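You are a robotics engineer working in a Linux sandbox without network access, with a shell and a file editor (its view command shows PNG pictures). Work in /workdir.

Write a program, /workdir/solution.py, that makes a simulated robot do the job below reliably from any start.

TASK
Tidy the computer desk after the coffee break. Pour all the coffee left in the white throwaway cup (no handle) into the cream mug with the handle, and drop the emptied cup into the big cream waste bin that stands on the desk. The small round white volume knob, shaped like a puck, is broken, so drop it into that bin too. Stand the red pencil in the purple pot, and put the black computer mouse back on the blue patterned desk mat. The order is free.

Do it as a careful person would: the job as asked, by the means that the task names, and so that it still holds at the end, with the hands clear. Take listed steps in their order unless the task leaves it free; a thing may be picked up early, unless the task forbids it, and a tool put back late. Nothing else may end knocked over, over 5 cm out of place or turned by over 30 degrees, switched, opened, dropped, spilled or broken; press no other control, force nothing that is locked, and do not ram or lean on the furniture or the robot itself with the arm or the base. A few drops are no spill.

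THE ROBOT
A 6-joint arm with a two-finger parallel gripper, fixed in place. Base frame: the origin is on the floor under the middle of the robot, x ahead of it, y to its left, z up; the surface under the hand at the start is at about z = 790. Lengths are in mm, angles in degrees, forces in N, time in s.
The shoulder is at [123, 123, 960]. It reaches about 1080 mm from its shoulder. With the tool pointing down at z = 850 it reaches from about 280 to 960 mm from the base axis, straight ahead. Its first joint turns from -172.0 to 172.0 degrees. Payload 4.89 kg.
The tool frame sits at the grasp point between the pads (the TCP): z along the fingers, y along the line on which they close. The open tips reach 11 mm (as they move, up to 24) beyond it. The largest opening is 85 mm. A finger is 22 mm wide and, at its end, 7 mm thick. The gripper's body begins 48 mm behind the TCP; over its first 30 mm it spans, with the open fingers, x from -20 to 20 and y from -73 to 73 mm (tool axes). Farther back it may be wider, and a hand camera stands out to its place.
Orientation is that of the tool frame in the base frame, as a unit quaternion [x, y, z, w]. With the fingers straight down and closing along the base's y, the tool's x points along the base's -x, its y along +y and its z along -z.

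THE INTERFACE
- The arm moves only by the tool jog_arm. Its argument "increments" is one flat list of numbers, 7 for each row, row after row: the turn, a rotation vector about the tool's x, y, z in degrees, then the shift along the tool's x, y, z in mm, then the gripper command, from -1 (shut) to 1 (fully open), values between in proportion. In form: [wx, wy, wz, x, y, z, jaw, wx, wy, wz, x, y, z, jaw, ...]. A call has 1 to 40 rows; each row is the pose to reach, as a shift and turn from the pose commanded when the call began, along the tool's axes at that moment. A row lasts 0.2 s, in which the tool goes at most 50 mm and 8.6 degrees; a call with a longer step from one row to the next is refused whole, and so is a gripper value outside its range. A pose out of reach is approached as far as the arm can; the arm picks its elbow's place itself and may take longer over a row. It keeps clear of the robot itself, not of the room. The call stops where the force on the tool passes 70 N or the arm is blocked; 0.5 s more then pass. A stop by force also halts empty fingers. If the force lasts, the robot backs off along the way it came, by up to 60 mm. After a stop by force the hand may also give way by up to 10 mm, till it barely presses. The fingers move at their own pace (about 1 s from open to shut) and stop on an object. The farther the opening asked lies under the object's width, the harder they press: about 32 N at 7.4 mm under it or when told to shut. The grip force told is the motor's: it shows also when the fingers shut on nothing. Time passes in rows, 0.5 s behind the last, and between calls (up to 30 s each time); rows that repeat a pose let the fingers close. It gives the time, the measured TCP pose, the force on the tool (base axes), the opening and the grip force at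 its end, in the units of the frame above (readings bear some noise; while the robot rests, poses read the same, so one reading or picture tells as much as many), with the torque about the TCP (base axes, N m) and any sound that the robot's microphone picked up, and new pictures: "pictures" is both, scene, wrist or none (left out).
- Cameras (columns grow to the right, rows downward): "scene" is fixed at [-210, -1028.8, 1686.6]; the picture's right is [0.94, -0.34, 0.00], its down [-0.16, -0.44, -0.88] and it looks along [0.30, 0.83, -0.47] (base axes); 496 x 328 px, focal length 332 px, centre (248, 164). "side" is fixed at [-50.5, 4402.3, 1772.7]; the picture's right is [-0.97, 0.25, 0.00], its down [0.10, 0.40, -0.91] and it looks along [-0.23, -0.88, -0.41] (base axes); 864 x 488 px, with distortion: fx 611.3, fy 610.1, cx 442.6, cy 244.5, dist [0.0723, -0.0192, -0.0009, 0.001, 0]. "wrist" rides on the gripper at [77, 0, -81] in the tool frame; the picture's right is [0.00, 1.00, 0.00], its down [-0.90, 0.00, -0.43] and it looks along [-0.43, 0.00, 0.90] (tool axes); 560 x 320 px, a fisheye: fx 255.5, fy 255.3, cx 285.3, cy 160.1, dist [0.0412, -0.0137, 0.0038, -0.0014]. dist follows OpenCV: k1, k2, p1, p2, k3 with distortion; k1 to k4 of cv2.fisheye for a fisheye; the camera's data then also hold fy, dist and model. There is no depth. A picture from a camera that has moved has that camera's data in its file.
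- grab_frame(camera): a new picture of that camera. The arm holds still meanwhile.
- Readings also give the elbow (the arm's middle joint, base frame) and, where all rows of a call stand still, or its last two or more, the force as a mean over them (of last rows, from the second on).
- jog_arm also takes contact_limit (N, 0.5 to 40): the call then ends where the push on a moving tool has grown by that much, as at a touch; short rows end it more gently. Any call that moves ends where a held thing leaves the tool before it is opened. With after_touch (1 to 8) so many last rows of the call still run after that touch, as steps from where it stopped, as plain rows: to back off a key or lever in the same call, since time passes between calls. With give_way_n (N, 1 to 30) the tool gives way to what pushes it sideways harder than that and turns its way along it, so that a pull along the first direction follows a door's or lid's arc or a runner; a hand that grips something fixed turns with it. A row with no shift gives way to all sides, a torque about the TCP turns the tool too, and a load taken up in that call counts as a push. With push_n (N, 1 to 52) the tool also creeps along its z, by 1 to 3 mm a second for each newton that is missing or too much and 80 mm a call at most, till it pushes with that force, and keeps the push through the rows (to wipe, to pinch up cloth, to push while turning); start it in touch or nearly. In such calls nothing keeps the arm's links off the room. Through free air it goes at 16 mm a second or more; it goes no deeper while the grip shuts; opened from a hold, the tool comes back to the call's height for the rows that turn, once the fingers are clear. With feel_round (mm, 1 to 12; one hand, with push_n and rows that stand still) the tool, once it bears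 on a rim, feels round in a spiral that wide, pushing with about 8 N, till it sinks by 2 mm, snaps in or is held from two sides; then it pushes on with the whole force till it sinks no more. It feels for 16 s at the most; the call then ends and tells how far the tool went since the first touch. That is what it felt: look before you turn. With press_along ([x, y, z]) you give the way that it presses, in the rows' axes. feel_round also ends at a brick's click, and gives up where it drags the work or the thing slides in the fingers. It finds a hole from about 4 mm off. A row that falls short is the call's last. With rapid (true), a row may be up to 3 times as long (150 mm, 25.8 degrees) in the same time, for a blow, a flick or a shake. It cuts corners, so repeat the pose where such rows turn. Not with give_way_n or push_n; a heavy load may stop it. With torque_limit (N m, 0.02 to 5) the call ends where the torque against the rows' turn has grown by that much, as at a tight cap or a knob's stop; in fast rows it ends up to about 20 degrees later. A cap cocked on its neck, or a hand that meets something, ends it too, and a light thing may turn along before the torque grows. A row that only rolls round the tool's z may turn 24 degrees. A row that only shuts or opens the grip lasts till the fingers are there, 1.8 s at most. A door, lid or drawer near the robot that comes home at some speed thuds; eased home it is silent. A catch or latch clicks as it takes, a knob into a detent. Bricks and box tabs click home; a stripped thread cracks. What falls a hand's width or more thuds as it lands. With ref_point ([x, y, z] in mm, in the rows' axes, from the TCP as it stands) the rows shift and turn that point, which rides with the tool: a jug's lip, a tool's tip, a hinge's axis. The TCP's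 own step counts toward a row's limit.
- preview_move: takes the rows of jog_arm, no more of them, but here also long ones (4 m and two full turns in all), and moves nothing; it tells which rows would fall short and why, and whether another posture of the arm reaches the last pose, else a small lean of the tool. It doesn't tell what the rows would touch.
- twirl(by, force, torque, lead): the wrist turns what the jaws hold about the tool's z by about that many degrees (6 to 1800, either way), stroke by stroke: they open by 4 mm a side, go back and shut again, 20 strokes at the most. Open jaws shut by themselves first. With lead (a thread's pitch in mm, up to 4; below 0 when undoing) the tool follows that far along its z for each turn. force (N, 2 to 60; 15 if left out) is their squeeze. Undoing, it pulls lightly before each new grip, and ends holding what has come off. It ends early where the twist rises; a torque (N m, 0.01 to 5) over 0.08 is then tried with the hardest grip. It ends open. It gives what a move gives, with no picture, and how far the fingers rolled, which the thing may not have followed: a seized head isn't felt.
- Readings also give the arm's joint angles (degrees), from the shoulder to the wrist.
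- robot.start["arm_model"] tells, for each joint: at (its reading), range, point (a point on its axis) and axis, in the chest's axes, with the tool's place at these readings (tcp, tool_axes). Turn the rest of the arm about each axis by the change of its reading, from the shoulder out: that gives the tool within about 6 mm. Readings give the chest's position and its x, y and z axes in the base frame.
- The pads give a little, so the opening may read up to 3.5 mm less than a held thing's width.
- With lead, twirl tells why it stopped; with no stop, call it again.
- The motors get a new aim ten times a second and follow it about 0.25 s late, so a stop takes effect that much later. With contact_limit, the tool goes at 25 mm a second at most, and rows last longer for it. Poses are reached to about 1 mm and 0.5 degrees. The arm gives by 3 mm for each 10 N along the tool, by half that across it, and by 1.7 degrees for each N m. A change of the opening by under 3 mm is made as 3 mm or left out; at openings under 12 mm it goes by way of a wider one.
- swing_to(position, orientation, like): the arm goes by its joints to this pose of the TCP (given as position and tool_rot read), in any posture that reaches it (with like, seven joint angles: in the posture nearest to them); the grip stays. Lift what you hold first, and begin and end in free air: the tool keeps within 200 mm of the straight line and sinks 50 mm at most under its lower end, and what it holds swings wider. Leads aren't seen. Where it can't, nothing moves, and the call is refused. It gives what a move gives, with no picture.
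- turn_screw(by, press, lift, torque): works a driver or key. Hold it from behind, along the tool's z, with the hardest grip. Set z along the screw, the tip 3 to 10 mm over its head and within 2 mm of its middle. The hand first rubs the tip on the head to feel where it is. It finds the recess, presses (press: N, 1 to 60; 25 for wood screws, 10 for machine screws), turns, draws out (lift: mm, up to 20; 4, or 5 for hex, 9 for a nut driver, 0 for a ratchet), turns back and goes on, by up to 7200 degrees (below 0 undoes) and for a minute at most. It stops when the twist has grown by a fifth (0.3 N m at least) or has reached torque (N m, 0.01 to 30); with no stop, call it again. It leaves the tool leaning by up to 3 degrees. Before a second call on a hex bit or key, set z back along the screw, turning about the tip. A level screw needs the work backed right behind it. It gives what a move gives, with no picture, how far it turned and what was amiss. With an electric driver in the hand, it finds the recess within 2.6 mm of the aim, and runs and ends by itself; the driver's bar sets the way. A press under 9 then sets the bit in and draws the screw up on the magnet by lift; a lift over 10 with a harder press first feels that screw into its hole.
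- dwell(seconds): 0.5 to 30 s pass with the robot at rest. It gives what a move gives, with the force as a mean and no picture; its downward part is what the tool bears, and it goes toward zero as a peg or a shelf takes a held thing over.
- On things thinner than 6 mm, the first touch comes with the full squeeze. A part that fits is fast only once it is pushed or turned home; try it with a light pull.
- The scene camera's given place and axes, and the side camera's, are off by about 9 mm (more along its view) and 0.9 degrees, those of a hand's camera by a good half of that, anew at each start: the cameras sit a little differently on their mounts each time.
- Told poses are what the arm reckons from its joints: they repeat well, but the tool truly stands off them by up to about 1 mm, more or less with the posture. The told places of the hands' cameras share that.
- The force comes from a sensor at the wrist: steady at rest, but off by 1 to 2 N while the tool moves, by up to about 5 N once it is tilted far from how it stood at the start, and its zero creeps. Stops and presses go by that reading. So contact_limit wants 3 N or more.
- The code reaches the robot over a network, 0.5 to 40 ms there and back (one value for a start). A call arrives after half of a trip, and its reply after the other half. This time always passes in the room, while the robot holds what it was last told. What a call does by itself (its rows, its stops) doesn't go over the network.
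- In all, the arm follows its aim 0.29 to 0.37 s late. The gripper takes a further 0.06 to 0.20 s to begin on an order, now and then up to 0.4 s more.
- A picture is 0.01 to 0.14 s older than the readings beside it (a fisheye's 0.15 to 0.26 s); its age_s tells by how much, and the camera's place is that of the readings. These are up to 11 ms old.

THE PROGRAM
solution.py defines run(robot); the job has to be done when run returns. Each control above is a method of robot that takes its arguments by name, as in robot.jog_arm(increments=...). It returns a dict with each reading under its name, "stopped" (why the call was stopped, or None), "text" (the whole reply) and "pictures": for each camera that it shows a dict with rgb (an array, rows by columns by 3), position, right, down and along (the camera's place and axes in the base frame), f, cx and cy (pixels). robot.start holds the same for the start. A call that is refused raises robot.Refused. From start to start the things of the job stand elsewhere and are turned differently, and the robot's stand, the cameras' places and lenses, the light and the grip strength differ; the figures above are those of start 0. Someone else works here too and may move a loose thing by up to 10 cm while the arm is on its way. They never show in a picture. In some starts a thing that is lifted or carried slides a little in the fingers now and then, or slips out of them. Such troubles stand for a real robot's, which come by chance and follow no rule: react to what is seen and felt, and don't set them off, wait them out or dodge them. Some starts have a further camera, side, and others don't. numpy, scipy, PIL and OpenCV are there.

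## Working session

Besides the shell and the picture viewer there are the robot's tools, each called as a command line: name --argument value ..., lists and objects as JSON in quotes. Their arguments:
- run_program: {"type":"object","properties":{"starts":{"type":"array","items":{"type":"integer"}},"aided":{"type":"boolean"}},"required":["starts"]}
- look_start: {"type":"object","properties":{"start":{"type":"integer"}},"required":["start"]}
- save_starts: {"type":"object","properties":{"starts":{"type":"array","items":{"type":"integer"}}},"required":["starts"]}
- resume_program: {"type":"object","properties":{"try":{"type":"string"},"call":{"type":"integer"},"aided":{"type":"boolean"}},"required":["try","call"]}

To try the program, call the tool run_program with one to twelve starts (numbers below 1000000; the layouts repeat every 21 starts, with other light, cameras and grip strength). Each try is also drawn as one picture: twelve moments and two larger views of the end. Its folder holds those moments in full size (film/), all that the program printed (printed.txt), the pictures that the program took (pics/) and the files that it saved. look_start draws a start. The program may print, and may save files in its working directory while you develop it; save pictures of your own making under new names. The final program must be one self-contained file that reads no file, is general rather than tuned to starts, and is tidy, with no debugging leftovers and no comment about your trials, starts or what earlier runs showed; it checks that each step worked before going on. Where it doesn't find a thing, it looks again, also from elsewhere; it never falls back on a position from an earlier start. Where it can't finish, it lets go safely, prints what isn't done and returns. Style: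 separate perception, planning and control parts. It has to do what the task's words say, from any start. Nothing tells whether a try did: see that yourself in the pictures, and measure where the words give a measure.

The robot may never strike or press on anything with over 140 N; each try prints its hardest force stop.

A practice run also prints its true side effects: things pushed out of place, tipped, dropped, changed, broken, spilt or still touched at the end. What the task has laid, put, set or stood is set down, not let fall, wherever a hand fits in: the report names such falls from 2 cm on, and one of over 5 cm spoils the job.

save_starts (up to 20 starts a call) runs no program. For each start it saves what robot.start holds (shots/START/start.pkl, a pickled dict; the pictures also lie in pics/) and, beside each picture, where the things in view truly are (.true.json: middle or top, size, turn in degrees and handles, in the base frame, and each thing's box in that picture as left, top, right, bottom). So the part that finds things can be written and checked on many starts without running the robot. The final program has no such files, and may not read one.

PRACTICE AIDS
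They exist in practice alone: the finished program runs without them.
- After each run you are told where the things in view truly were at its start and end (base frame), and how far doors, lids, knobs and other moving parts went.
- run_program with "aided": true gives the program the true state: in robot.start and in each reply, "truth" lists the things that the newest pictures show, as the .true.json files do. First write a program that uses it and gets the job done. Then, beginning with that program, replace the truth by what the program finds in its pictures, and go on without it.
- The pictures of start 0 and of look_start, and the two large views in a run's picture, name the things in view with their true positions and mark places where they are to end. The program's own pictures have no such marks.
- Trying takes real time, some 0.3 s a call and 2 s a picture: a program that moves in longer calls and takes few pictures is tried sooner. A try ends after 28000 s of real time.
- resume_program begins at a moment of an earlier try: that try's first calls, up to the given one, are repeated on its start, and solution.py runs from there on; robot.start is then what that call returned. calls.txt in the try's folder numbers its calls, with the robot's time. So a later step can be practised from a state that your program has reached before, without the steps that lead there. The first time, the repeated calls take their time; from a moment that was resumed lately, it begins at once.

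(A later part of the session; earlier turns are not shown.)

```bash
cd /workdir && ls dev parts && wc -l parts/*.py && cat parts/50_job.py
```

```text
dev:
base0.py
build.py
cal4.npy
cam0.py
e40.py
e41.py
e42.py
e43.py
e44.py
e45.py
e46.py
e47.py
e48.py
e49.py
ed.py
ex1.py
ex2.py
ex3.py
ex4.py
ex5.py
hook.py
lib.py
m_pour.py
m_prev.py
mont.py
resume.py
t.py
t1.py
t10.py
t11.py
t12.py
t13.py
t14.py
t15.py
t16.py
t17.py
t18.py
t18c.py
t19.py
t2.py
t20.py
t21.py
t22.py
t23.py
t24.py
t25.py
t26.py
t27.py
t28.py
t29.py
t3.py
t30.py
t31.py
t32.py
t33.py
t34.py
t35.py
t36.py
t37.py
t38.py
t39.py
t4.py
t40.py
t41.py
t42.py
t43.py
t44.py
t45.py
t46.py
t5.py
t6.py
t7.py
t8.py
t9.py
tab.py

parts:
00_head.py
10_geometry.py
20_perception.py
30_planning.py
40_control.py
50_job.py
   35 parts/00_head.py
  402 parts/10_geometry.py
  445 parts/20_perception.py
  321 parts/30_planning.py
  113 parts/40_control.py
  390 parts/50_job.py
 1706 total


# --------------------------------------------------------------------------------------------------
# The job
# --------------------------------------------------------------------------------------------------

ATTEMPTS = 12
# The views of a sweep: how far left of the mat's middle they aim, and where the camera faces.
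SWEEP = [(250, 180), (120, 270), (-130, 180), (-450, 90), (-480, 180)]
CUP_SQUEEZE = 58.0


class Job:
    """The steps of the job, their checks, and what is known of the desk meanwhile."""

    def __init__(self, robot):
        self.arm = Arm(robot)
        self.kinematics = Kinematics(robot.start)
        self.first_view = self.arm.view(robot.start["pictures"])
        self.desk = self.plan = None
        self.overview_aims, self.sweep_turns = cycle((-280, -220, -330)), cycle((0, 45, -45))
        self.way_in = None
        self.full_shade = None
        self.cup_empty = False
        self.litter = 0.0

    # Looking

    def go(self, options):
        """Goes to the first station of the best option that there is a way to."""
        hand = self.arm.hand
        for option in options[:8]:
            path = self.plan.route(self.arm.pose, option.stations[0], hand)
            if path is not None:
                self.arm.follow(path, LADEN if hand.load else BRISK)
                return option.stations
        raise Trouble("there is no free way")

    def look_at(self, target, distance, **how):
        self.go(self.plan.viewpoints(self.arm.pose, target, distance, self.arm.hand, **how))
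        return self.arm.view()

    def overview(self):
        """A picture from high up, which shows the bin from the side; from another place than the last time."""
        return self.look_at(self.desk.at(0, next(self.overview_aims)), 600, facing=180)

    def sweep(self):
        """Close pictures of the whole desk, from other sides than the last time."""
        aside = next(self.sweep_turns)
        return [self.look_at(self.desk.at(0, left), 430, facing=facing + aside) for left, facing in SWEEP]

    def find_desk(self):
        start, views = self.arm.pose, [self.first_view]
        mat = find_mat(views)
        for angle in (-45, 45):
            if mat is None:
                self.arm.straight(pose(start[:3, 3], turn(UP, angle) @ start[:3, :3]), BRISK)
                views.append(self.arm.view())
                mat = find_mat(views)
        if mat is None:
            raise Trouble("the desk mat is not to be seen")
        self.desk = Desk(mat)
        self.plan = Planner(self.kinematics, self.desk)

    def survey(self):
        self.find_desk()
        high, close = [self.first_view, self.overview()], self.sweep()
        views = high + close
        self.arm.mount = calibrate(views)
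        for view in views:
            view.mount = self.arm.mount
        self.desk.mat = find_mat(views) or self.desk.mat
        for name in SHAPES:
            self.note(name, views if name == "bin" else close)
        self.desk.clutter = find_clutter(views, self.desk)

    @property
    def held(self):
        return [self.arm.held] if self.arm.load else []

    def note(self, name, views, toppled=False):
        """Finds a thing in these views and remembers where it is."""
        thing, last = find(name, views, self.desk, self.held, toppled), self.desk.things.get(name)
        if thing and name == "mug":
            stayed = last and np.linalg.norm(thing.foot - last.foot) < 10
            thing = standing(name, thing.foot, bearing(last.pose[:3, 0])) if stayed else with_handle(thing, views)
        if thing:
            self.desk.things[name] = thing
        return thing

    def others_moved(self, name, view):
        """Whether a view shows that things other than this one have moved; they are noted anew."""
        moved = False
        for last in list(self.desk.things.values()):
            if last.name != name and is_gone(last, view, self.desk, self.held):
                now = self.note(last.name, [view])
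                moved |= bool(now and np.linalg.norm(now.middle - last.middle) > 15)
        return moved

    def spot(self, name, views):
        return self.note(name, views) or (name in ("knob", "cup") and self.note(name, views, toppled=True))

    def search(self, name):
        """Looks for a thing round its last place, and then all over the desk."""
        last = self.desk.things.get(name)
        if last:
            view = self.look_at(last.middle, 330 + last.shape.height / 2, slant=45 if name == "bin" else 15)
            if self.spot(name, [view]):
                return self.desk.things[name]
        views = [self.overview()] if name == "bin" else self.sweep()
        self.desk.things.pop(name, None)
        if self.spot(name, views):
            return self.desk.things[name]
        raise Trouble(f"the {name} is not to be seen")

    def known(self, name):
        return self.desk.things.get(name) or self.search(name)

    def watch(self):
        """Takes a picture and notes how the load sits in the fingers now."""
        view = self.arm.view()
        self.arm.load = (find_in_hand(self.arm.held, view) or self.arm.held).moved(np.linalg.inv(self.arm.pose))
        return view

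    # Taking and leaving things

    def is_full(self, thing):
        return thing.name == "cup" and not self.cup_empty

    def grasps(self, thing, hand):
        if thing.name == "pencil":
            return self.plan.pencil_grasps(self.arm.pose, thing, hand)
        if self.is_full(thing):
            return self.plan.side_grasps(thing, self.known("mug"), hand)
        return self.plan.top_grasps(self.arm.pose, thing, hand)

    def close_in(self, name):
        """Brings the open fingers round a thing, looking again at each station. Gives the stations,
        or None if things turn out to be elsewhere; the hand is then back in free air."""
        thing = self.known(name)
        if self.is_full(thing) and not thing.upright:
            self.cup_empty = True
            raise Hopeless("the cup has fallen over")
        self.arm.set_fingers(opening_for(thing))
        stations = self.go(self.grasps(thing, self.arm.hand))
        for reached, slack in enumerate((15, 12, 0.08 * self.arm.order + 1)):
            if reached == 1:
                bumped = self.arm.straight(stations[1], LADEN)
            else:
                bumped = reached == 2 and self.arm.straight(shifted(stations[2], 4 * UP), touch=8)
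            view = self.arm.view()
            seen = self.note(name, [view])
            move = displacement(thing, seen or thing)
            astray = gap(move @ stations[2], stations[2])[0] > slack or gap(move, pose())[1] > 12
            if bumped and seen and not astray:
                self.plan.bumps.append(stations[2])
            if bumped or astray or (reached < 2 and (not seen or self.others_moved(name, view))):
                self.arm.follow(line(self.arm.pose, *stations[:reached][::-1]), LADEN)
                if not seen:
                    self.search(name)
                return None
            stations, thing = [move @ station for station in stations], seen or thing
        return stations

    def take(self, name):
        """Closes the fingers on a thing, unless it is in the hand already."""
        if self.arm.load:
            return
        stations = next(filter(None, (self.close_in(name) for _ in range(5))), None)
        if stations is None:
            raise Trouble(f"the hand did not get round the {name}")
        (above, before, at), thing = stations, self.desk.things[name]
        if self.arm.straight(shifted(at, -4 * UP * (name == "pencil")), FEELING, touch=4):
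            self.arm.straight(shifted(self.arm.pose, 0.6 * UP))
        self.arm.set_fingers(CUP_SQUEEZE if name == "cup" else 0.0)
        if not self.arm.gripping or abs(self.arm.hand.opening - 2 * thing.shape.girth) > 9:
            self.arm.release(opening_for(thing))
            self.arm.follow(line(self.arm.pose, before, above), GENTLE)
            raise Trouble(f"the fingers missed the {name}")
        self.way_in, self.arm.load = [above, before, self.arm.pose], as_held(thing, self.arm.pose)
        del self.desk.things[name]

    def lift(self):
        """Takes the load out by the way the hand came in, unless it has left its place already."""
        above, before, at = self.way_in
        if gap(self.arm.pose, at)[0] < 5:
            self.arm.straight(before)
            self.arm.straight(above, LADEN)

    def carry_low(self, options):
        """Takes the load to just above one of the places; high up only where there is no low way."""
        skim = self.plan.skim(self.arm.pose, options, self.arm.hand)
        if skim is None:
            self.lift()
            return self.go(options)
        path, stations = skim
        self.arm.follow(path, GENTLE)
        return stations

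    def set_down(self, stations):
        """Lowers the load at the last station till it touches, lets go and leaves by the others."""
        (above, before, at), load = stations, self.arm.load
        self.arm.straight(shifted(at, min(self.arm.pose[2, 3] - at[2, 3], 50) * UP), LADEN)
        if not self.arm.straight(shifted(at, -15 * UP), FEELING, touch=4):
            self.arm.straight(above, LADEN)
            raise Trouble(f"the {load.name} met nothing to rest on")
        self.desk.things[load.name] = load.moved(at)
        self.arm.release(opening_for(load))
        self.arm.follow(line(self.arm.pose, shifted(before, 10 * UP), above), LADEN)

    def put_back(self):
        """Returns the load to where it was taken; a full cup is carried level."""
        if self.is_full(self.arm.load):
            lifted = self.plan.aloft(self.arm.pose, self.arm.hand)
            self.arm.follow(line(self.arm.pose, lifted, self.way_in[0]), GENTLE)
        else:
            self.go([Option(self.way_in)])
        self.set_down(self.way_in)

    # The steps and their checks

    def throw_away(self, name):
        if name == "cup" and not self.cup_empty:
            raise Hopeless("the cup is not empty")
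        self.take(name)
        self.lift()
        waste_bin = self.search("bin")
        above, inside = self.go(self.plan.drops(self.arm.pose, waste_bin, self.arm.hand))
        if self.arm.straight(inside, touch=8):
            self.arm.straight(above)
            raise Trouble(f"the {name} met something on its way into the bin")
        self.arm.release()
        self.arm.straight(above, LADEN)

    def in_bin(self, _):
        waste_bin, before = self.search("bin"), self.litter
        self.litter = litter_area(waste_bin, self.look_at(waste_bin.top, 190))
        return self.litter > before + 400

    def pour(self, name):
        """Tips the cup over the mug in one go, since a slow trickle would run down its wall."""
        def tip(first, last, pace):
            tilts = np.linspace(first, last, int(abs(last - first) / 3) + 1)
            self.arm.follow(line(self.arm.pose, *self.plan.pouring(mug, self.arm.hand, facing, tilts)), pace)

        self.take(name)
        self.arm.straight(self.plan.aloft(self.arm.pose, self.arm.hand, 38))
        mug = self.note("mug", [self.watch()])
        if mug is None:
            self.put_back()
            self.search("mug")
            raise Trouble("the mug was not where it had been")
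        options = self.plan.pours(self.arm.pose, mug, self.arm.hand)
        if not options:
            self.put_back()
            raise Trouble("there is no room for pouring")
        *way, ready = options[0].stations[:4]
        facing = bearing((ready @ self.arm.load.pose)[:3, 0])
        self.arm.follow(line(self.arm.pose, *way), GENTLE)
        view = self.watch()
        seen = self.note("mug", [view])
        if seen is None or np.linalg.norm(seen.foot - mug.foot) > 12:
            self.arm.straight(way[1])
            raise Trouble("the mug is not under the cup")
        mug, self.full_shade = seen, self.full_shade or floor_shade(self.arm.held, view)
        tip(READY_TILT, READY_TILT, GENTLE)
        try:
            tip(READY_TILT, POUR_TILT, LADEN)
            self.arm.pause(2)
        finally:
            if self.arm.load:
                tip(np.degrees(np.arccos(self.arm.held.axis[2])), READY_TILT, LADEN)
                self.arm.straight(way[2])
        self.cup_empty = floor_shade(self.arm.held, self.watch()) > min(1.5 * self.full_shade, 0.5)

    def poured(self, _):
        return self.cup_empty

    def stand_in_pot(self, name):
        def tip_at(height):
            return self.plan.insertion(self.desk.things["pot"], self.arm.hand, facing, height)

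        self.take(name)
        self.lift()
        self.note("pot", [self.watch()])
        pot = self.known("pot")
        options = self.plan.insertions(self.arm.pose, pot, self.arm.hand)
        if not options:
            self.put_on_mat(name, room=70)
            raise Trouble("the pencil has to be taken another way")
        stations = self.go(options)
        facing = bearing((stations[0] @ self.arm.load.pose)[:3, 0])
        seen = self.note("pot", [self.watch()]) or self.search("pot")
        if np.linalg.norm(seen.foot - pot.foot) > 15 or gap(self.arm.pose, stations[0])[0] > 10:
            raise Trouble("the pot was not where it had been")
        self.arm.straight(tip_at(pot.shape.height + 30))
        self.watch()
        self.arm.straight(tip_at(pot.shape.height + 20))
        touched = self.arm.straight(tip_at(25), touch=4) or self.arm.straight(tip_at(-45), FEELING, touch=3.5)
        if not touched or self.arm.held.top[2] > pot.middle[2]:
            self.arm.straight(tip_at(TRAVEL_HEIGHT))
            raise Trouble("the pencil did not come to stand on the floor of the pot")
        self.arm.release(24)
        self.arm.straight(shifted(self.arm.pose, 15 * UP - 70 * self.arm.pose[:3, 2]))

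    def in_pot(self, name):
        for facing in (None, bearing(self.arm.pose[:3, 0]) + 90):
            view = self.look_at(self.known("pot").top, 240, slant=35, facing=facing)
            pencil = pencil_in_pot(self.note("pot", [view]) or self.known("pot"), view)
            if pencil:
                self.desk.things[name] = pencil
                return True
        return False

    def put_on_mat(self, name, room=COMFORT):
        self.take(name)
        for _ in range(3):
            stations = self.carry_low(self.plan.set_downs(self.arm.pose, self.arm.hand, self.way_in[-1], room))
            if not self.others_moved(name, self.arm.view()):
                break
        self.set_down(stations)

    def on_mat(self, name):
        return self.desk.mat_margin(self.note(name, [self.arm.view()]) or self.search(name)) > 0

    # Putting it together

    def after_slip(self, lost):
        """Looks for a thing round the place where it was lost. Gives it if it lies on the desk there."""
        self.arm.release(opening_for(lost))
        under = self.desk.dropped(lost.middle)
        view = self.look_at(under, 350, slant=10)
        self.desk.things[lost.name] = (lying if lost.name == "pencil" else standing)(lost.name, under, 0)
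        if not self.spot(lost.name, [view]):
            del self.desk.things[lost.name]
        return self.desk.things.get(lost.name)

    def attempt(self, name, step, worked):
        """Does a step and checks it, and starts it afresh a few times if it fails."""
        lost = None
        for _ in range(ATTEMPTS):
            try:
                slipped, lost = lost, None
                if slipped and not self.after_slip(slipped) and worked(name):
                    return True
                step(name)
                if worked(name):
                    return True
                print(f"The {name} is not as it should be yet.")
            except Trouble as trouble:
                print(f"Trouble: {trouble}.")
                lost = trouble.thing if isinstance(trouble, Dropped) else None
                if isinstance(trouble, Hopeless):
                    break
        return False

    def clear_hand(self):
        """Leaves the hand empty and high above the desk."""
        for _ in range(2):
            try:
                if self.arm.load:
                    self.put_back()
                self.arm.straight(self.plan.aloft(self.arm.pose, self.arm.hand), LADEN)
                return
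            except Trouble as trouble:
                print(f"Trouble: {trouble}.")

    def do(self):
        """Does the job, and gives the parts of it that are not done."""
        steps = {"drop the knob into the bin": ("knob", self.throw_away, self.in_bin),
                 "pour the coffee into the mug": ("cup", self.pour, self.poured),
                 "drop the cup into the bin": ("cup", self.throw_away, self.in_bin),
                 "stand the pencil in the pot": ("pencil", self.stand_in_pot, self.in_pot),
                 "put the mouse on the mat": ("mouse", self.put_on_mat, self.on_mat)}
        left = list(steps)
        if self.attempt("desk", lambda _: self.survey(), lambda _: self.known("bin")):
            for text, step in steps.items():
                if self.arm.load and self.arm.load.name != step[0]:
                    break
                if self.attempt(*step):
                    left.remove(text)
                else:
                    self.clear_hand()
            self.clear_hand()
        return left


def run(robot):
    left = Job(robot).do()
    print("Not done: " + "; ".join(left) + "." if left else "The desk is tidy.")
```

```bash
cd /workdir && cat parts/30_planning.py
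```

```text
# --------------------------------------------------------------------------------------------------
# Planning
# --------------------------------------------------------------------------------------------------

TRAVEL_HEIGHT = 190.0
READY_TILT, POUR_TILT = 35.0, 118.0
COMFORT = 30.0
CHEST = Thing("robot", Block(440, 560, 1130), pose())


@dataclass(frozen=True)
class Hand:
    """The fingers' opening and what they hold; the load's pose is in the tool frame."""
    opening: float = FULL_OPENING
    load: Thing = None

    @cached_property
    def end_balls(self):
        """Balls round the fingers and the load: the parts that are meant to come near the desk."""
        balls = finger_balls(self.opening)
        if self.load:
            own = self.load.shape.balls
            balls = np.r_[balls, np.c_[apply(self.load.pose, own[:, :3]), own[:, 3]]]
        return balls

    def depth(self, axes):
        """How far below the TCP the fingers and the load reach."""
        return (self.end_balls[:, 3] - self.end_balls[:, :3] @ axes[2]).max()

    def placing(self, load_pose):
        """The tool pose that puts the load in a given pose."""
        return load_pose @ np.linalg.inv(self.load.pose)


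def opening_for(thing):
    return min(2 * thing.shape.girth + 24, FULL_OPENING)


def line(*stations, step=15.0):
    """Poses along straight lines through the stations."""
    path = [stations[0]]
    for a, b in zip(stations, stations[1:]):
        distance, angle = gap(a, b)
        shares = np.linspace(0, 1, int(max(distance / step, angle / 5)) + 2)[1:]
        turns = Slerp([0, 1], Rotation.from_matrix([a[:3, :3], b[:3, :3]]))(shares).as_matrix()
        path += [pose(a[:3, 3] + share * (b[:3, 3] - a[:3, 3]), axes) for share, axes in zip(shares, turns)]


def ease(room):
    """What the room along a path is worth: its tightest poses and its first millimetres count most."""
    weights = np.exp(-(room - room.min()) / 6)
    return np.average(np.minimum(room, COMFORT) + 2 * np.minimum(room, 13), weights=weights)


@dataclass
class Option:
    """One way of doing something: tool poses from free air inwards, and a price for being awkward."""
    stations: list
    price: float = 0.0


class Planner:
    """Chooses tool poses and paths that the arm can reach and that keep it clear of the room."""

    def __init__(self, kinematics, desk):
        self.arm, self.desk = kinematics, desk
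        self.bumps = []

    def zone(self, ahead, left, height):
        shape = Block(ahead[1] - ahead[0], left[1] - left[0], height)
        return Thing("zone", shape, self.desk.mat.pose @ pose([np.mean(ahead), np.mean(left), 0]))

    @cached_property
    def furniture(self):
        """Room that is left to the screen, the shelf, the computer, the side table and the front speaker."""
        back, end = MAT.length / 2, MAT.width / 2
        return [self.zone((back + 122, 900), (-522, 1500), 600), self.zone((back - 40, 900), (end + 20, 1500), 1200),
                self.zone((back - 20, 900), (-1500, -840), 550), self.zone((-900, 900), (-1500, -900), 330),
                self.zone((back + 8, 900), (-637, -563), 123)]

    @cached_property
    def back_strip(self):
        """The strip behind the mat, on which speakers and other low things stand here and there."""
        return self.zone((MAT.length / 2 + 10, 900), (-1500, 1500), 130)

    def clearance(self, poses, hand, touching=(), joint_margin=0.0):
        """The room to spare in each pose; below 0 where it is blocked or out of reach."""
        angles = self.arm.joints(poses)
        reachable = self.arm.comfortable(angles, joint_margin)
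        (links, link_radii), (wrists, wrist_radii) = self.arm.link_balls(np.nan_to_num(angles))
        body, ends = hand_balls(hand.opening), hand.end_balls
        carried = np.r_[body, ends][:, :3] @ poses[:, :3, :3].transpose(0, 2, 1) + poses[:, None, :3, 3]
        centres = np.concatenate([links, wrists, carried], 1)
        radii = np.r_[link_radii + 3, wrist_radii + 1, body[:, 3] + 1, ends[:, 3]]
        ignored = (*touching, hand.load and hand.load.name)
        obstacles = [*self.desk.besides(*ignored), *self.desk.clutter, *self.furniture]
        room = [(obstacle.distance(centres) - radii).min(1) for obstacle in obstacles]
        room.append(2 * (centres[..., 2] - radii - self.desk.mat.top[2])[:, :-len(ends)].min(1))
        room.append(np.maximum(20 + 0.25 * (self.back_strip.distance(centres) - radii).min(1), 1))
        room.append((CHEST.distance(carried) - radii[-carried.shape[1]:]).min(1))
        return np.where(reachable, np.min(room, 0), -np.inf)

    def choose(self, options, hand, touching=(), step=25.0):
        """The options that are clear, the best first. The cheapest are examined first, and those
        that end like an earlier bump are dear."""
        ranked = []
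        for option, bump in product(options, self.bumps):
            option.price += 40 * np.less(gap(option.stations[-1], bump), (80, 45)).all()
        for option in sorted(options, key=lambda option: option.price):
            if len(ranked) >= 6 and ease(np.array([COMFORT])) - option.price < sorted(merit for merit, _ in ranked)[-3]:
                break
            if self.clearance(np.array(option.stations), hand, touching, joint_margin=2).min() > 0:
                room = self.clearance(line(*option.stations, step=step), hand, touching)
                if room.min() > 0:
                    ranked.append((ease(room) - option.price, option))
        return [option for _, option in sorted(ranked, key=lambda pair: -pair[0])]

    def aloft(self, at, hand, height=TRAVEL_HEIGHT):
        """A pose raised, if need be, until the fingers and the load are that high above the desk."""
        return shifted(at, UP * max(DESK_HEIGHT + height + hand.depth(at[:3, :3]) - at[2, 3], 0))

    def swing(self, start, goal):
        """The path on which all joints turn evenly; None if an end is out of reach."""
        ends = self.arm.joints(np.array([start, goal]))
        if np.isnan(ends).any():
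            return None
        return self.arm.poses(np.linspace(*ends, int(np.abs(ends[1] - ends[0]).max() / 1.5) + 2))

    def open_track(self, first, last):
        """Points from one place along the mat most of the way to another. They keep away from things
        and from its edges, so that a load that slips on the way can be picked up again."""
        lefts = self.desk.mat.local(np.array([first, last]))[:, 1]
        rows = self.desk.at(np.arange(-120, 121, 20), np.arange(*lefts, 30 * np.sign(lefts[1] - lefts[0]))[:, None], 57)
        room = [obstacle.distance(rows) for obstacle in self.desk.besides() + self.desk.clutter]
        risks = np.maximum(70 - np.min([*room, self.desk.on_mat(rows)], 0), 0) ** 2
        swerves = 0.02 * np.linalg.norm(rows[0][:, None] - rows[0], axis=-1) ** 3
        totals, tracks = 50 * np.linalg.norm((rows[0] - first)[:, :2], axis=1), [[] for _ in rows[0]]
        for row, risk in zip(rows[1:-3], risks[1:]):
            tracks = [tracks[k] + [spot] for k, spot in zip((totals + swerves).argmin(1), row)]
            totals = (totals + swerves).min(1) + risk
        return tracks[np.argmin(totals)]

    def routes(self, start, goal, hand):
        if hand.load and abs(start[1, 3] - goal[1, 3]) > 450:
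            track = self.open_track(start[:3, 3], goal[:3, 3])
            yield line(start, *(self.aloft(pose(spot, start[:3, :3]), hand, 140) for spot in track), goal)
        if hand.load:
            yield line(start, self.aloft(start, hand), self.aloft(goal, hand), goal)
        lowest = TRAVEL_HEIGHT if "bin" in self.desk.things else SHAPES["bin"].height + 45
        facing = np.mean([bearing(at[:3, 0]) % 360 for at in (start, goal)])
        hubs = [pose(self.desk.at(-120, left), hand_axes(angle, 10)) for left in (-100, 150) for angle in (facing, 180)]
        for hub, height in product([None, *hubs], lowest + np.array([0, 50, 100, 150])):
            stops = [self.aloft(at, hand, height) for at in (start, hub, goal) if at is not None]
            swings = [self.swing(a, b) for a, b in zip(stops, stops[1:])]
            if all(swing is not None for swing in swings):
                over = np.concatenate(swings)
                if min(at[2, 3] - hand.depth(at[:3, :3]) for at in over[::4]) > DESK_HEIGHT + lowest - 35:
                    yield np.concatenate([line(start, stops[0]), over, line(stops[-1], goal)])

    def is_free(self, path, hand, margin=15.0):
        """Whether a path keeps a margin, which may shrink towards an end that is in a tight place.
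        An arm that stands in an awkward posture may leave it."""
        room = self.clearance(path, hand)
        first = np.argmax(np.isfinite(room[:10]))
        path, room = path[first:], room[first:]
        needed = [np.clip(room[end], -20, margin) - 3 + 0.1 * np.linalg.norm(path[:, :3, 3] - path[end, :3, 3], axis=1)
                  for end in (0, -1)]
        return (room > np.minimum(np.minimum(*needed), margin)).all()

    def route(self, start, goal, hand):
        """A free path up, over and down; None if there is none."""
        return next((path for path in self.routes(start, goal, hand) if self.is_free(path, hand)), None)

    def skim(self, start, options, hand):
        """The lowest free path to just above the end of one of the options, with that option's stations.
        A load that slips on it cannot turn over. None if there is no such path."""
        for height, option in product((15, 30, 50), options):
            path = line(start, *(self.aloft(at, hand, height) for at in (start, option.stations[-1])))
            if self.is_free(path, hand, margin=8):
                return path, option.stations
        return None

    def turning(self, start, goal):
        """A small price for how far the joints have to turn."""
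        ends = self.arm.joints(np.array([start, goal]))
        return 0.03 * np.nan_to_num(np.abs(ends[1] - ends[0]).max(), nan=360)

    def viewpoints(self, start, target, distance, hand, slant=0.0, facing=None):
        """Poses from which the camera sees a point past the fingers and their load, along a line
        `slant` degrees off the vertical. A load is kept well away from the desk's front and back."""
        above_centre = 19 if hand.load else 11
        sight = turn(Y, above_centre - CAMERA_LEAN) @ UP
        options = []
        for angle, off, farther in product(range(0, 360, 15), (0, -15, 15), (0, 50)):
            axes = hand_axes(angle, CAMERA_LEAN - above_centre + slant + off)
            at = pose(target - axes @ ((distance + farther) * sight + CAMERA[:3, 3]), axes)
            price = self.turning(start, at) if facing is None else 0.3 * abs(wrap(angle - facing))
            if hand.load:
                price += 0.3 * max(abs(self.desk.mat.local(at[:3, 3])[0]) - 20, 0)
            options.append(Option([at], price + 0.4 * abs(off) + 0.15 * farther))
        return self.choose(options, hand)

    def with_exits(self, at, before, hand, price):
        """A way in from above, and others that come in aslant from the free side."""
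        above = self.aloft(before, hand)
        inwards = unit((self.desk.at(-100, 0) - at[:3, 3]) * [1, 1, 0])
        return [Option([shifted(above, aside * inwards), before, at], price + 0.05 * aside) for aside in (0, 70)]

    def top_grasps(self, start, thing, hand):
        """Grasps from above, across the thing's narrow way."""
        if thing.course is None:
            aims = [(angle, 0, 0) for angle in range(0, 360, 15)]
        else:
            aims = [(thing.course + back + askew, slide, 0.5 * abs(askew) + 0.6 * abs(slide))
                    for back, askew, slide in product((0, 180), range(-24, 25, 12), (0, -7, 7))]
        floor, shut, grasps = self.desk.dropped(thing.middle)[2], Hand(2 * thing.shape.girth), []
        for (facing, slide, price), lean, bank in product(aims, range(-35, 36, 5), (0, -5, 5, -10, 10)):
            axes = hand_axes(facing, lean, bank)
            tips = max(hand.depth(axes), shut.depth(axes))
            level = max(floor + tips + 2.5, thing.middle[2] - 2, thing.top[2] - 22)
            at = pose(np.r_[thing.middle[:2], level] + slide * heading(facing), axes)
            grasps.append((at, price + 0.25 * abs(lean) + 0.7 * abs(bank) + self.turning(start, at)))
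        rooms = self.clearance(np.array([at for at, _ in grasps]), hand, [thing.name])
        merits = [ease(np.array([room])) - price if room > 0 else -np.inf for room, (_, price) in zip(rooms, grasps)]
        options = []
        for at, price in (grasps[k] for k in np.argsort(merits)[::-1][:100]):
            for way_out in (-at[:3, 2], UP):
                options += self.with_exits(at, shifted(at, 60 * way_out), hand, price)
        return self.choose(options, hand, [thing.name])

    def side_grasps(self, cup, mug, hand):
        """Grasps for pouring: from the side, with the camera looking into the cup."""
        options = []
        for facing, lean in product(range(0, 360, 5), (62, 52)):
            axes = hand_axes(facing, lean)
            at = pose(cup.foot + 52 * UP - 3 * heading(facing), axes)
            price = 0.2 * abs(wrap(facing - bearing(mug.foot - cup.foot))) + 1.2 * (62 - lean)
            options += self.with_exits(at, shifted(at, -60 * axes[:, 2]), hand, price)
        return [option for option in self.choose(options, hand, ["cup"])[:10]
                if self.pours(option.stations[-1], mug, Hand(2 * cup.shape.girth, as_held(cup, option.stations[-1])))]

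    def pencil_grasps(self, start, pencil, hand):
        """Slanting grasps near one end, so that the hand can hold the pencil upright afterwards."""
        floor, options = self.desk.dropped(pencil.middle), []
        ways, leans = (pencil.axis, -pencil.axis), (50, 40, 30, 15, 0)
        for way, askew, farther, lean in product(ways, (0, -14, 14), (0, 12), leans):
            axes = hand_axes(bearing(way) + askew, lean)
            corner = floor - (58 + farther) * way
            at = pose(corner - axes @ [-FINGER_WIDTH / 2, 0, fingertip(2 * pencil.shape.girth)], axes)
            price = 0.02 * (50 - lean) ** 2 + 0.6 * abs(askew) + 0.5 * farther + self.turning(start, at)
            options += self.with_exits(at, shifted(at, 45 * UP), hand, price)
        return self.choose(options, hand, ["pencil"])

    def pouring(self, mug, hand, facing, tilts):
        """Tool poses that tip the held cup about its lip, which stays over the mug's mouth."""
        shape, short, poses = hand.load.shape, 8, []
        for tilt in tilts:
            height = 10 + min(shape.height + 5, (mug.shape.top - short) / np.tan(np.radians(min(tilt + 4, 90))))
            lip = pose(mug.top - short * heading(facing) + height * UP, turn(UP, facing) @ turn(Y, tilt))
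            poses.append(hand.placing(lip @ pose([-shape.top, 0, -shape.height])))
        return poses

    def pours(self, start, mug, hand):
        """Ways of taking the held cup over the mug, level or nearly so, and of tipping it there.
        The fourth station has it ready to pour."""
        cup, options = hand.load.moved(start), []
        now = bearing(cup.pose[:3, 0])
        for off, tilt in product(range(-180, 180, 10), (0, 12, 24)):
            tilts = [tilt, *np.linspace(READY_TILT, POUR_TILT + 6, 8)]
            over_mug, *tipping = self.pouring(mug, hand, now + off, tilts)
            lifted = hand.placing(pose(cup.foot, turn(UP, now) @ turn(Y, tilt)))
            way = [self.aloft(at, hand, mug.shape.height + 20) for at in (lifted, over_mug, tipping[0])]
            options.append(Option([*way, *tipping], 0.1 * abs(off) + 0.4 * tilt))
        return self.choose(options, hand, ["mug"])

    def drops(self, start, waste_bin, hand):
        """Ways of holding the load inside the bin's mouth."""
        options = []
        for facing, lean in product(range(0, 360, 15), (0, 15, 30, 45)):
            axes = hand_axes(facing, lean)
            at = pose(waste_bin.top - 20 * UP - axes @ hand.load.middle, axes)
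            above = self.aloft(at, hand, waste_bin.shape.height + 45)
            options.append(Option([above, at], 0.1 * abs(lean - 15) + self.turning(start, at)))
        return self.choose(options, replace(hand, opening=FULL_OPENING))

    def insertion(self, pot, hand, facing, height, short=0.0):
        """The tool pose with the held pencil upright, its tip that high above the pot's foot."""
        tip = pose(pot.foot + height * UP - short * heading(facing), hand_axes(facing))
        return hand.placing(tip @ pose(-hand.load.shape.height * UP))

    def insertions(self, start, pot, hand):
        """Ways into the pot. They begin short of it, where the camera sees all of it."""
        options = []
        for facing in range(0, 360, 10):
            stations = [self.insertion(pot, hand, facing, height, short)
                        for height, short in ((pot.shape.height + 35, 100), (pot.shape.height + 30, 0), (0, 0))]
            options.append(Option(stations, self.turning(start, stations[0])))
        return self.choose(options, hand, ["pot"])

    def set_downs(self, start, hand, grasp, wanted):
        """Ways of putting the load on the mat as it rested when taken at `grasp`, if possible with
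        the `wanted` room round it."""
        rested = hand.load.moved(grasp)
        outline = apply(rested.pose, rested.shape.balls[:, :3]) - self.desk.dropped(rested.middle)
        spots = self.desk.dropped(self.desk.grid((-120, 121), (-390, 391), 10)).reshape(-1, 3)
        square = bearing(self.desk.mat.pose[:3, 0]) - (rested.course or 0)
        options = []
        for angle in square + np.arange(0, 360, 45):
            centres = spots[:, None] + outline @ turn(UP, angle).T
            room = [obstacle.distance(centres) for obstacle in self.desk.besides(rested.name) + self.desk.clutter]
            room.append(self.desk.on_mat(centres))
            room = (np.min(room, 0) - rested.shape.balls[:, 3]).min(1)
            effort = np.linalg.norm(spots - rested.middle, axis=1) + abs(wrap(angle - square, 180))
            prices = 0.05 * effort + np.maximum(wanted - room, 0)
            for k in [k for k in np.argsort(prices) if room[k] > 12][:200:8]:
                at = pose(spots[k], turn(UP, angle)) @ shifted(grasp, -self.desk.dropped(rested.middle))
                options += self.with_exits(at, shifted(at, 30 * UP), hand, prices[k] + self.turning(start, at))
        return self.choose(options, replace(hand, opening=opening_for(rested)))
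```

```bash
cd /workdir && cat parts/00_head.py parts/40_control.py && cat dev/t5.py dev/t14.py dev/build.py dev/hook.py
```

```text
"""Tidy the computer desk after the coffee break.

The knob goes into the bin, the coffee into the mug and the emptied cup into the bin, the pencil
into the pot and the mouse onto the mat. Everything is found with the wrist camera.

Parts: geometry (poses, shapes, the arm), perception (pictures to poses), planning (poses to
paths), control (paths to robot calls) and the job itself. Lengths are in mm, angles in degrees,
poses are 4 x 4 matrices in the base frame.
"""
from dataclasses import dataclass, field, replace
from functools import cached_property
from itertools import combinations, cycle, product

import cv2
import numpy as np
from scipy import ndimage
from scipy.optimize import least_squares
from scipy.spatial.transform import Rotation, Slerp


class Trouble(Exception):
    """An attempt went wrong; it may be worth another."""


class Hopeless(Trouble):
    """Another attempt would not help."""


class Dropped(Trouble):
    """The thing in the hand is gone; `thing` is where it would be had it stayed."""

    def __init__(self, thing):
        super().__init__(f"the {thing.name} slipped out of the fingers")
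        self.thing = thing



# --------------------------------------------------------------------------------------------------
# Control
# --------------------------------------------------------------------------------------------------

# Paces: the most that a row may shift and turn the tool.
BRISK, LADEN, GENTLE, FEELING = (40, 7.5), (28, 5.5), (12, 3), (1.5, 1)
ROWS_PER_CALL = 40
LEAST_GRIP = 13.0


def paced(path, pace):
    """A path cut into rows, which start and end softly."""
    path = np.concatenate([path, path[-1:]])
    steps = np.array([gap(a, b) for a, b in zip(path, path[1:])])
    effort = np.r_[0, np.cumsum((steps / pace).max(1) + 1e-6)]
    count = int(effort[-1] + 3)
    speeds = np.minimum(np.minimum(np.arange(1, count + 1), np.arange(count, 0, -1)) / 3, 1)
    marks = np.minimum(np.cumsum(speeds) / speeds.sum(), 1) * effort[-1]
    places = np.array([np.interp(marks, effort, path[:, k, 3]) for k in range(3)]).T
    turns = Slerp(effort, Rotation.from_matrix(path[:, :3, :3]))(marks).as_matrix()
    return [pose(place, axes) for place, axes in zip(places, turns)]


class Arm:
    """Moves the tool along paths, works the fingers and takes pictures, and notices what goes wrong."""

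    def __init__(self, robot):
        self.robot, self.reading = robot, robot.start
        self.order = FULL_OPENING
        self.load = None
        self.mount = np.eye(4)

    @property
    def pose(self):
        return pose(self.reading["position"], Rotation.from_quat(self.reading["tool_rot"]).as_matrix())

    @property
    def hand(self):
        return Hand(min(self.reading["width"], FULL_OPENING), self.load)

    @property
    def held(self):
        """The load in the base frame."""
        return self.load.moved(self.pose)

    @property
    def gripping(self):
        return self.reading["width"] > max(self.order + 1, 3) and self.reading["grip_force"] > 2

    def _call(self, rows, **options):
        to_tool, jaw, numbers = np.linalg.inv(self.pose), 2 * self.order / FULL_OPENING - 1, []
        for row in to_tool @ np.array(rows):
            numbers += [*Rotation.from_matrix(row[:3, :3]).as_rotvec(degrees=True), *row[:3, 3], jaw]
        try:
            self.reading = self.robot.jog_arm(increments=[float(number) for number in numbers], **options)
        except self.robot.Refused as refusal:
            raise Trouble(f"a move was refused ({refusal})") from refusal

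    def _keep_hold(self):
        """Takes up the slack in a light grip, without crushing what is held."""
        if self.load and self.reading["grip_force"] < LEAST_GRIP and self.order > 1.5 * self.load.shape.girth:
            self.order -= 3

    def follow(self, path, pace=BRISK, touch=None):
        """Follows a path. With `touch`, it stops at a push of that many newtons and says so, as it does
        where a link is held up. Where it is blocked, it goes back a little along the way it came."""
        rows = np.array(paced(path, pace) + [path[-1]] * 2)
        options = {"contact_limit": touch} if touch else {}
        for part in np.array_split(rows, -(-len(rows) // ROWS_PER_CALL)):
            length, _ = gap(self.pose, part[-1])
            self._keep_hold()
            self._call(part, **options)
            stopped = self.reading["stopped"]
            if self.load and not self.gripping:
                lost, self.load = self.held, None
                raise Dropped(lost)
            distance, angle = gap(self.pose, part[-1])
            if touch and ("blocked" not in stopped if stopped else 3 < distance < 10):
                return True
            if stopped or distance > 4 + 0.012 * length or angle > 3:
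                reached = np.argmin([sum(gap(self.pose, row)) for row in rows])
                way_back = line(self.pose, *rows[max(reached - 4, 0):reached][::-1], step=5)
                self._call(paced(way_back, LADEN)[:ROWS_PER_CALL])
                raise Trouble(f"the arm stopped short ({stopped or 'at a limit of its own'})")
        return False

    def straight(self, goal, pace=GENTLE, touch=None):
        return self.follow(line(self.pose, goal), pace, touch)

    def set_fingers(self, opening):
        self.order = opening
        self._call([self.pose])
        for _ in range(3):
            before = self.reading["width"]
            if abs(before - opening) < 1:
                break
            self._call([self.pose] * 2)
            if abs(self.reading["width"] - before) < 0.5:
                break

    def pause(self, seconds):
        self._call([self.pose] * round(seconds / 0.2))

    def release(self, opening=FULL_OPENING):
        self.load = None
        self.set_fingers(opening)

    def view(self, pictures=None):
        view = View((pictures or self.robot.grab_frame(camera="wrist")["pictures"])["wrist"], self.hand.opening)
        view.mount = self.mount
        return view
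# offline planning of the whole job on true layouts
from lib import *
def layout(k):
    s=pickle.load(open(f'/workdir/shots/{k}/start.pkl','rb')); T={}
    for j in (k,k+21):
      for c in ('wrist','scene','side'):
        try: T={**truth(json.load(open(f'/workdir/shots/{j}/pics/000_{c}.true.json'))['things']),**T}
        except FileNotFoundError: pass
    D=S.Desk(S.Thing('mat',S.MAT,S.pose([*T['mat']['c'][:2],790],S.turn(S.UP,S.wrap(T['mat']['yaw'],90)))))
    for n in S.SHAPES:
        if n not in T:
            if n=='bin':
                v=S.View(s['pictures']['wrist'],85); th=S.find('bin',[v],D)
                if th: D.things[n]=th
                else: D.things[n]=S.standing('bin',D.at(-20,-700)); print('   no bin')
            else: print('   missing',n)
            continue
        p=D.dropped(T[n]['c'])
        D.things[n]=S.lying(n,p,T[n]['yaw']) if n=='pencil' else S.standing(n,p,T[n]['yaw'])
    D.clutter=[S.Thing('clutter',S.Block(88,446,28),D.mat.pose@S.pose([104,-96,3])),S.Thing('clutter',S.Block(74,254,12),D.mat.pose@S.pose([-100,-180,3]))]
    return s,D
def desc(P,at,hand,touch=()):
    q=P.arm.joints(at[None])[0]; z=at[:3,2]; f=S.bearing(np.cross(S.UP,at[:3,1]))
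    return f"f{f%360:.0f} l{np.degrees(np.arcsin(z@S.heading(f))):.0f} b{np.degrees(np.arcsin(at[2,1])):.0f} c{P.clearance(at[None],hand,touch)[0]:.0f}"
def whole(s,D,quiet=False):
    P=S.Planner(S.Kinematics(s),D); cur=S.pose(s['position'],S.Rotation.from_quat(s['tool_rot']).as_matrix()); out=[]; t0=time.time()
    def go(tag,opts,hand,touch=(),show=True):
        nonlocal cur
        for i,o in enumerate(opts[:8]):
            p=P.route(cur,o.stations[0],hand)
            if p is not None:
                if show or i: out.append(f"{tag}{'*'*i} {desc(P,o.stations[-1],hand,touch)}")
                cur=o.stations[0]; return o.stations
        out.append(f'{tag} FAIL({len(opts)})'); raise StopIteration
    try:
        things=D.things; D.things={}
        for lf,far,f in [(-280,600,180)]+[(a,430,b) for a,b in S.SWEEP]: go('look',P.viewpoints(cur,D.at(0,lf),far,S.Hand(),facing=f),S.Hand(),show=False)
        D.things=things
        def take(n,fn):
            nonlocal cur
            th=D.things[n]; h=S.Hand(min(2*th.shape.girth+24,85)); st=go(n,fn(th,h),h,[n]); del D.things[n]; cur=S.shifted(st[-1],35*S.UP) if n=='cup' else st[0]
            return S.Hand(2*th.shape.girth,S.as_held(th,st[-1])),st[-1]
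        def drop(n,h):
            b=D.things['bin']; go('lookbin',P.viewpoints(cur,b.middle,447,h,slant=45),h,show=False); go('drop',P.drops(cur,b,h),h)
            go('lookin',P.viewpoints(cur,b.top,190,S.Hand()),S.Hand(),show=False)
        h,g=take('knob',lambda th,h:P.top_grasps(cur,th,h)); drop('knob',h)
        h,g=take('cup',lambda th,h:P.side_grasps(th,D.things['mug'],h)); oo=P.pours(cur,D.things['mug'],h); f=S.bearing((oo[0].stations[3]@h.load.pose)[:3,0]) if oo else None; out.append(f'pour {f and round(f%360)}')
        if f is None: out.append('FAIL'); raise StopIteration
        cur=P.pouring(D.things['mug'],h,f,[30])[0]; drop('cup',h)
        h,g=take('pencil',lambda th,h:P.pencil_grasps(cur,th,h)); st=go('ins',P.insertions(cur,D.things['pot'],h),h); cur=st[-1]
        go('lookpot',P.viewpoints(cur,D.things['pot'].top,220,S.Hand(30),slant=35),S.Hand(30),show=False)
        h,g=take('mouse',lambda th,h:P.top_grasps(cur,th,h)); st=go('set',P.set_downs(cur,h,g,30),h); out.append(str(np.round(D.mat.local(h.load.moved(st[-1]).middle))))
    except StopIteration: pass
    return ' | '.join(out)+f' {time.time()-t0:.0f}s'
if __name__=='__main__':
  for k in map(int,sys.argv[1:]):
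    s,D=layout(k); b=np.round(D.mat.local(D.things['bin'].foot))[:2]; print(k,b,whole(s,D),flush=True)
from lib import *
import t5
rng=np.random.default_rng(int(sys.argv[1])); names=sys.argv[3:]
for it in range(int(sys.argv[2])):
    k=int(rng.integers(21)); s,D=t5.layout(k); n=names[it%len(names)]; th=D.things[n]
    for _ in range(200):
        d=rng.uniform(50,100)*S.heading(rng.uniform(0,360)); new=th.moved(S.pose(d))
        b=S.apply(new.pose,new.shape.balls[:,:3]); r=new.shape.balls[:,3]
        room=min((o.distance(b)-r).min() for o in D.besides(n)+D.clutter+S.Planner(None,D).furniture)
        loc=D.mat.local(b)
        if room>20 and loc[:,0].min()>-165 and loc[:,1].max()<460: break
    else: continue
    D.things[n]=new.moved(S.pose(D.dropped(new.middle)-D.dropped(th.middle)-d)); out=t5.whole(s,D)
    parts=out.split(' | '); low=[p for p in parts if 'FAIL' in p or (' c' in p and p.split(' c')[-1].split()[0].lstrip('-').isdigit() and int(p.split(' c')[-1].split()[0])<5)]
    print(k,n,D.mat.local(new.middle).round()[:2],round(room),low,flush=True) if low else print('.',end='',flush=True)
import glob,sys
s=''.join(open(f).read() for f in sorted(glob.glob('/workdir/parts/*.py')))
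if len(sys.argv)>1:
    s+=open('/workdir/dev/hook.py').read()
    for f in sys.argv[2:]: s+=open(f).read()
compile(s,'solution.py','exec'); open('/workdir/solution.py','w').write(s); print(len(s.splitlines()),'lines')


# ======== DEV HOOK ========
import pickle as _pickle, signal as _signal, time as _time, traceback as _tb, sys as _sys
_print=print; _OUT=[]
def print(*a,**k):
    t=' '.join(str(x) for x in a); _OUT.append(t)
    if t.startswith(('Trouble','The ','LEFT','end','      TRUE*','Traceback')): _print(f'[{len(_LOG)-1}]',t[:1500 if t.startswith('Trace') else 110].strip())
_TN={'mixing cup':'cup','mug':'mug','volume knob':'knob','pencil':'pencil','printed pot':'pot','computer mouse':'mouse','cream waste bin':'bin','desk mat':'mat'}
_K={}; _LOG=[]; _T0=_time.time(); _J=[None]
def _upd(r):
    for t in r.get('truth',[]):
        n=_TN.get(t['name'])
        if n:
            c=np.array(t.get('centre',t.get('top')),float)
            if n in('pot','bin') and 'top' not in t: continue
            if n=='mug': c=c-19*heading(t['yaw'])
            o=_K.get(n); job=_J[0]; held=job and job.arm.load and job.arm.load.name==n
            if held:
                rel=apply(np.linalg.inv(job.arm.pose),c)
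                if np.linalg.norm(rel-job.arm.load.middle)>(7 if n in('pencil','cup') else 4) or _VERBOSE: print(f"      held {n}: true-believed in tool {np.round(rel-job.arm.load.middle,1)} tilt {t.get('tilt',0)} believed {np.degrees(np.arccos((job.arm.pose@job.arm.load.pose)[2,2])):.0f}")
            elif o is not None and np.linalg.norm(c-o['c'])>3: print(f"      TRUE{'*' if job and job.desk and n in job.desk.things and np.linalg.norm((job.desk.things[n].middle-c)[:2])>15 else ''} {n} moved by {np.round(c-o['c'])} tilt {t.get('tilt',0)}")
            _K[n]=dict(t,c=c)
class _Robot:
    def __init__(s,r): s.r=r; s.start=r.start; s.Refused=r.Refused; s.n=0; _LOG.append(r.start); _upd(r.start)
    def jog_arm(s,**k):
        if _time.time()-_T0>2400: raise SystemError('watchdog')
        r=s.r.jog_arm(**k); _LOG.append(r); s.n+=1
        if r['stopped'] or r.get('heard'): print(f"   #{s.n} t{r['time_s']} {np.round(r['position'])} w{r['width']} g{r['grip_force']} F{r['wrist_force']} STOP {(r['stopped'] or '')[:60]} {r.get('heard') or ''}")
        return r
    def grab_frame(s,**k):
        r=s.r.grab_frame(**k); s.n+=1; job=_J[0]
        r['dev']=dict(n=s.n,pose=job.arm.pose,mount=job.arm.mount,load=job.arm.load and (job.arm.load.name,job.arm.load.pose),things={n:t.pose for n,t in job.desk.things.items()} if job.desk else {},mat=job.desk and job.desk.mat.pose,clutter=[(c.shape.length,c.shape.width,c.shape.height,c.pose) for c in job.desk.clutter] if job.desk else [],order=job.arm.order,way_in=job.way_in,cup_empty=job.cup_empty,full_shade=job.full_shade,litter=job.litter,caller=[f.name for f in _tb.extract_stack()[-7:-2]])
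        _LOG.append(r); _upd(r); return r
    def __getattr__(s,a): return getattr(s.r,a)
_find=find
def find(name,views,*a,**k):
    t0=_time.time(); th=_find(name,views,*a,**k); t=_K.get(name)
    e='' if not(th and t) else f"err {np.round((th.middle-t['c'])[:2],1)}"
    if th is None or not t or len(views)>1 or np.linalg.norm((th.middle-t['c'])[:2])>(9 if name in('pencil','bin') else 4) or _VERBOSE:
        print(f"   find {name} #{len(_LOG)-1} {len(views)}v -> {th and np.round(th.middle)} {e} {_time.time()-t0:.1f}s")
    return th
_VERBOSE=False
def _wrap(cls,name,show=False):
    f=getattr(cls,name)
    def g(self,*a,**k):
        t0=_time.time()
        if cls is Job: print(f"{name}{a if a and isinstance(a[0],str) else ''} #{len(_LOG)-1} t{self.arm.reading['time_s']} real {_time.time()-_T0:.0f}")
        r=f(self,*a,**k)
        if show: print(f"   {name} -> {r if not isinstance(r,list) else len(r)} {_time.time()-t0:.1f}s")
        return r
    setattr(cls,name,g)
for _n in ('survey','take','search','set_down','put_back','after_slip','sweep'): _wrap(Job,_n)
def _show(name):
    f=globals()[name]
    def g(*a,**k):
        r=f(*a,**k); print(f"   {name} #{len(_LOG)-1} -> {r if not isinstance(r,Thing) else np.round(r.axis,2)}"); return r
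    globals()[name]=g
for _n in ('floor_shade','litter_area','pencil_in_pot'): _show(_n)
_gone=is_gone
def is_gone(t,*a):
    r=_gone(t,*a)
    if r: print(f"   is_gone {t.name} #{len(_LOG)-1}")
    return r
def run(robot):
    def alarm(*a): raise SystemError('watchdog')
    try: _signal.signal(_signal.SIGALRM,alarm); _signal.alarm(2700)
    except Exception as e: print('no alarm',e)
    job=MAKE(_Robot(robot)); _J[0]=job
    try: MAIN(job)
    except Exception: print(_tb.format_exc())
    finally:
        print('end t',job.arm.reading['time_s'],'calls',len(_LOG),'real',round(_time.time()-_T0))
        _pickle.dump(_LOG,open('log.pkl','wb')); open('dev.txt','w').write('\n'.join(_OUT))
def MAKE(r): return Job(r)
def MAIN(job): print('LEFT',job.do())
```

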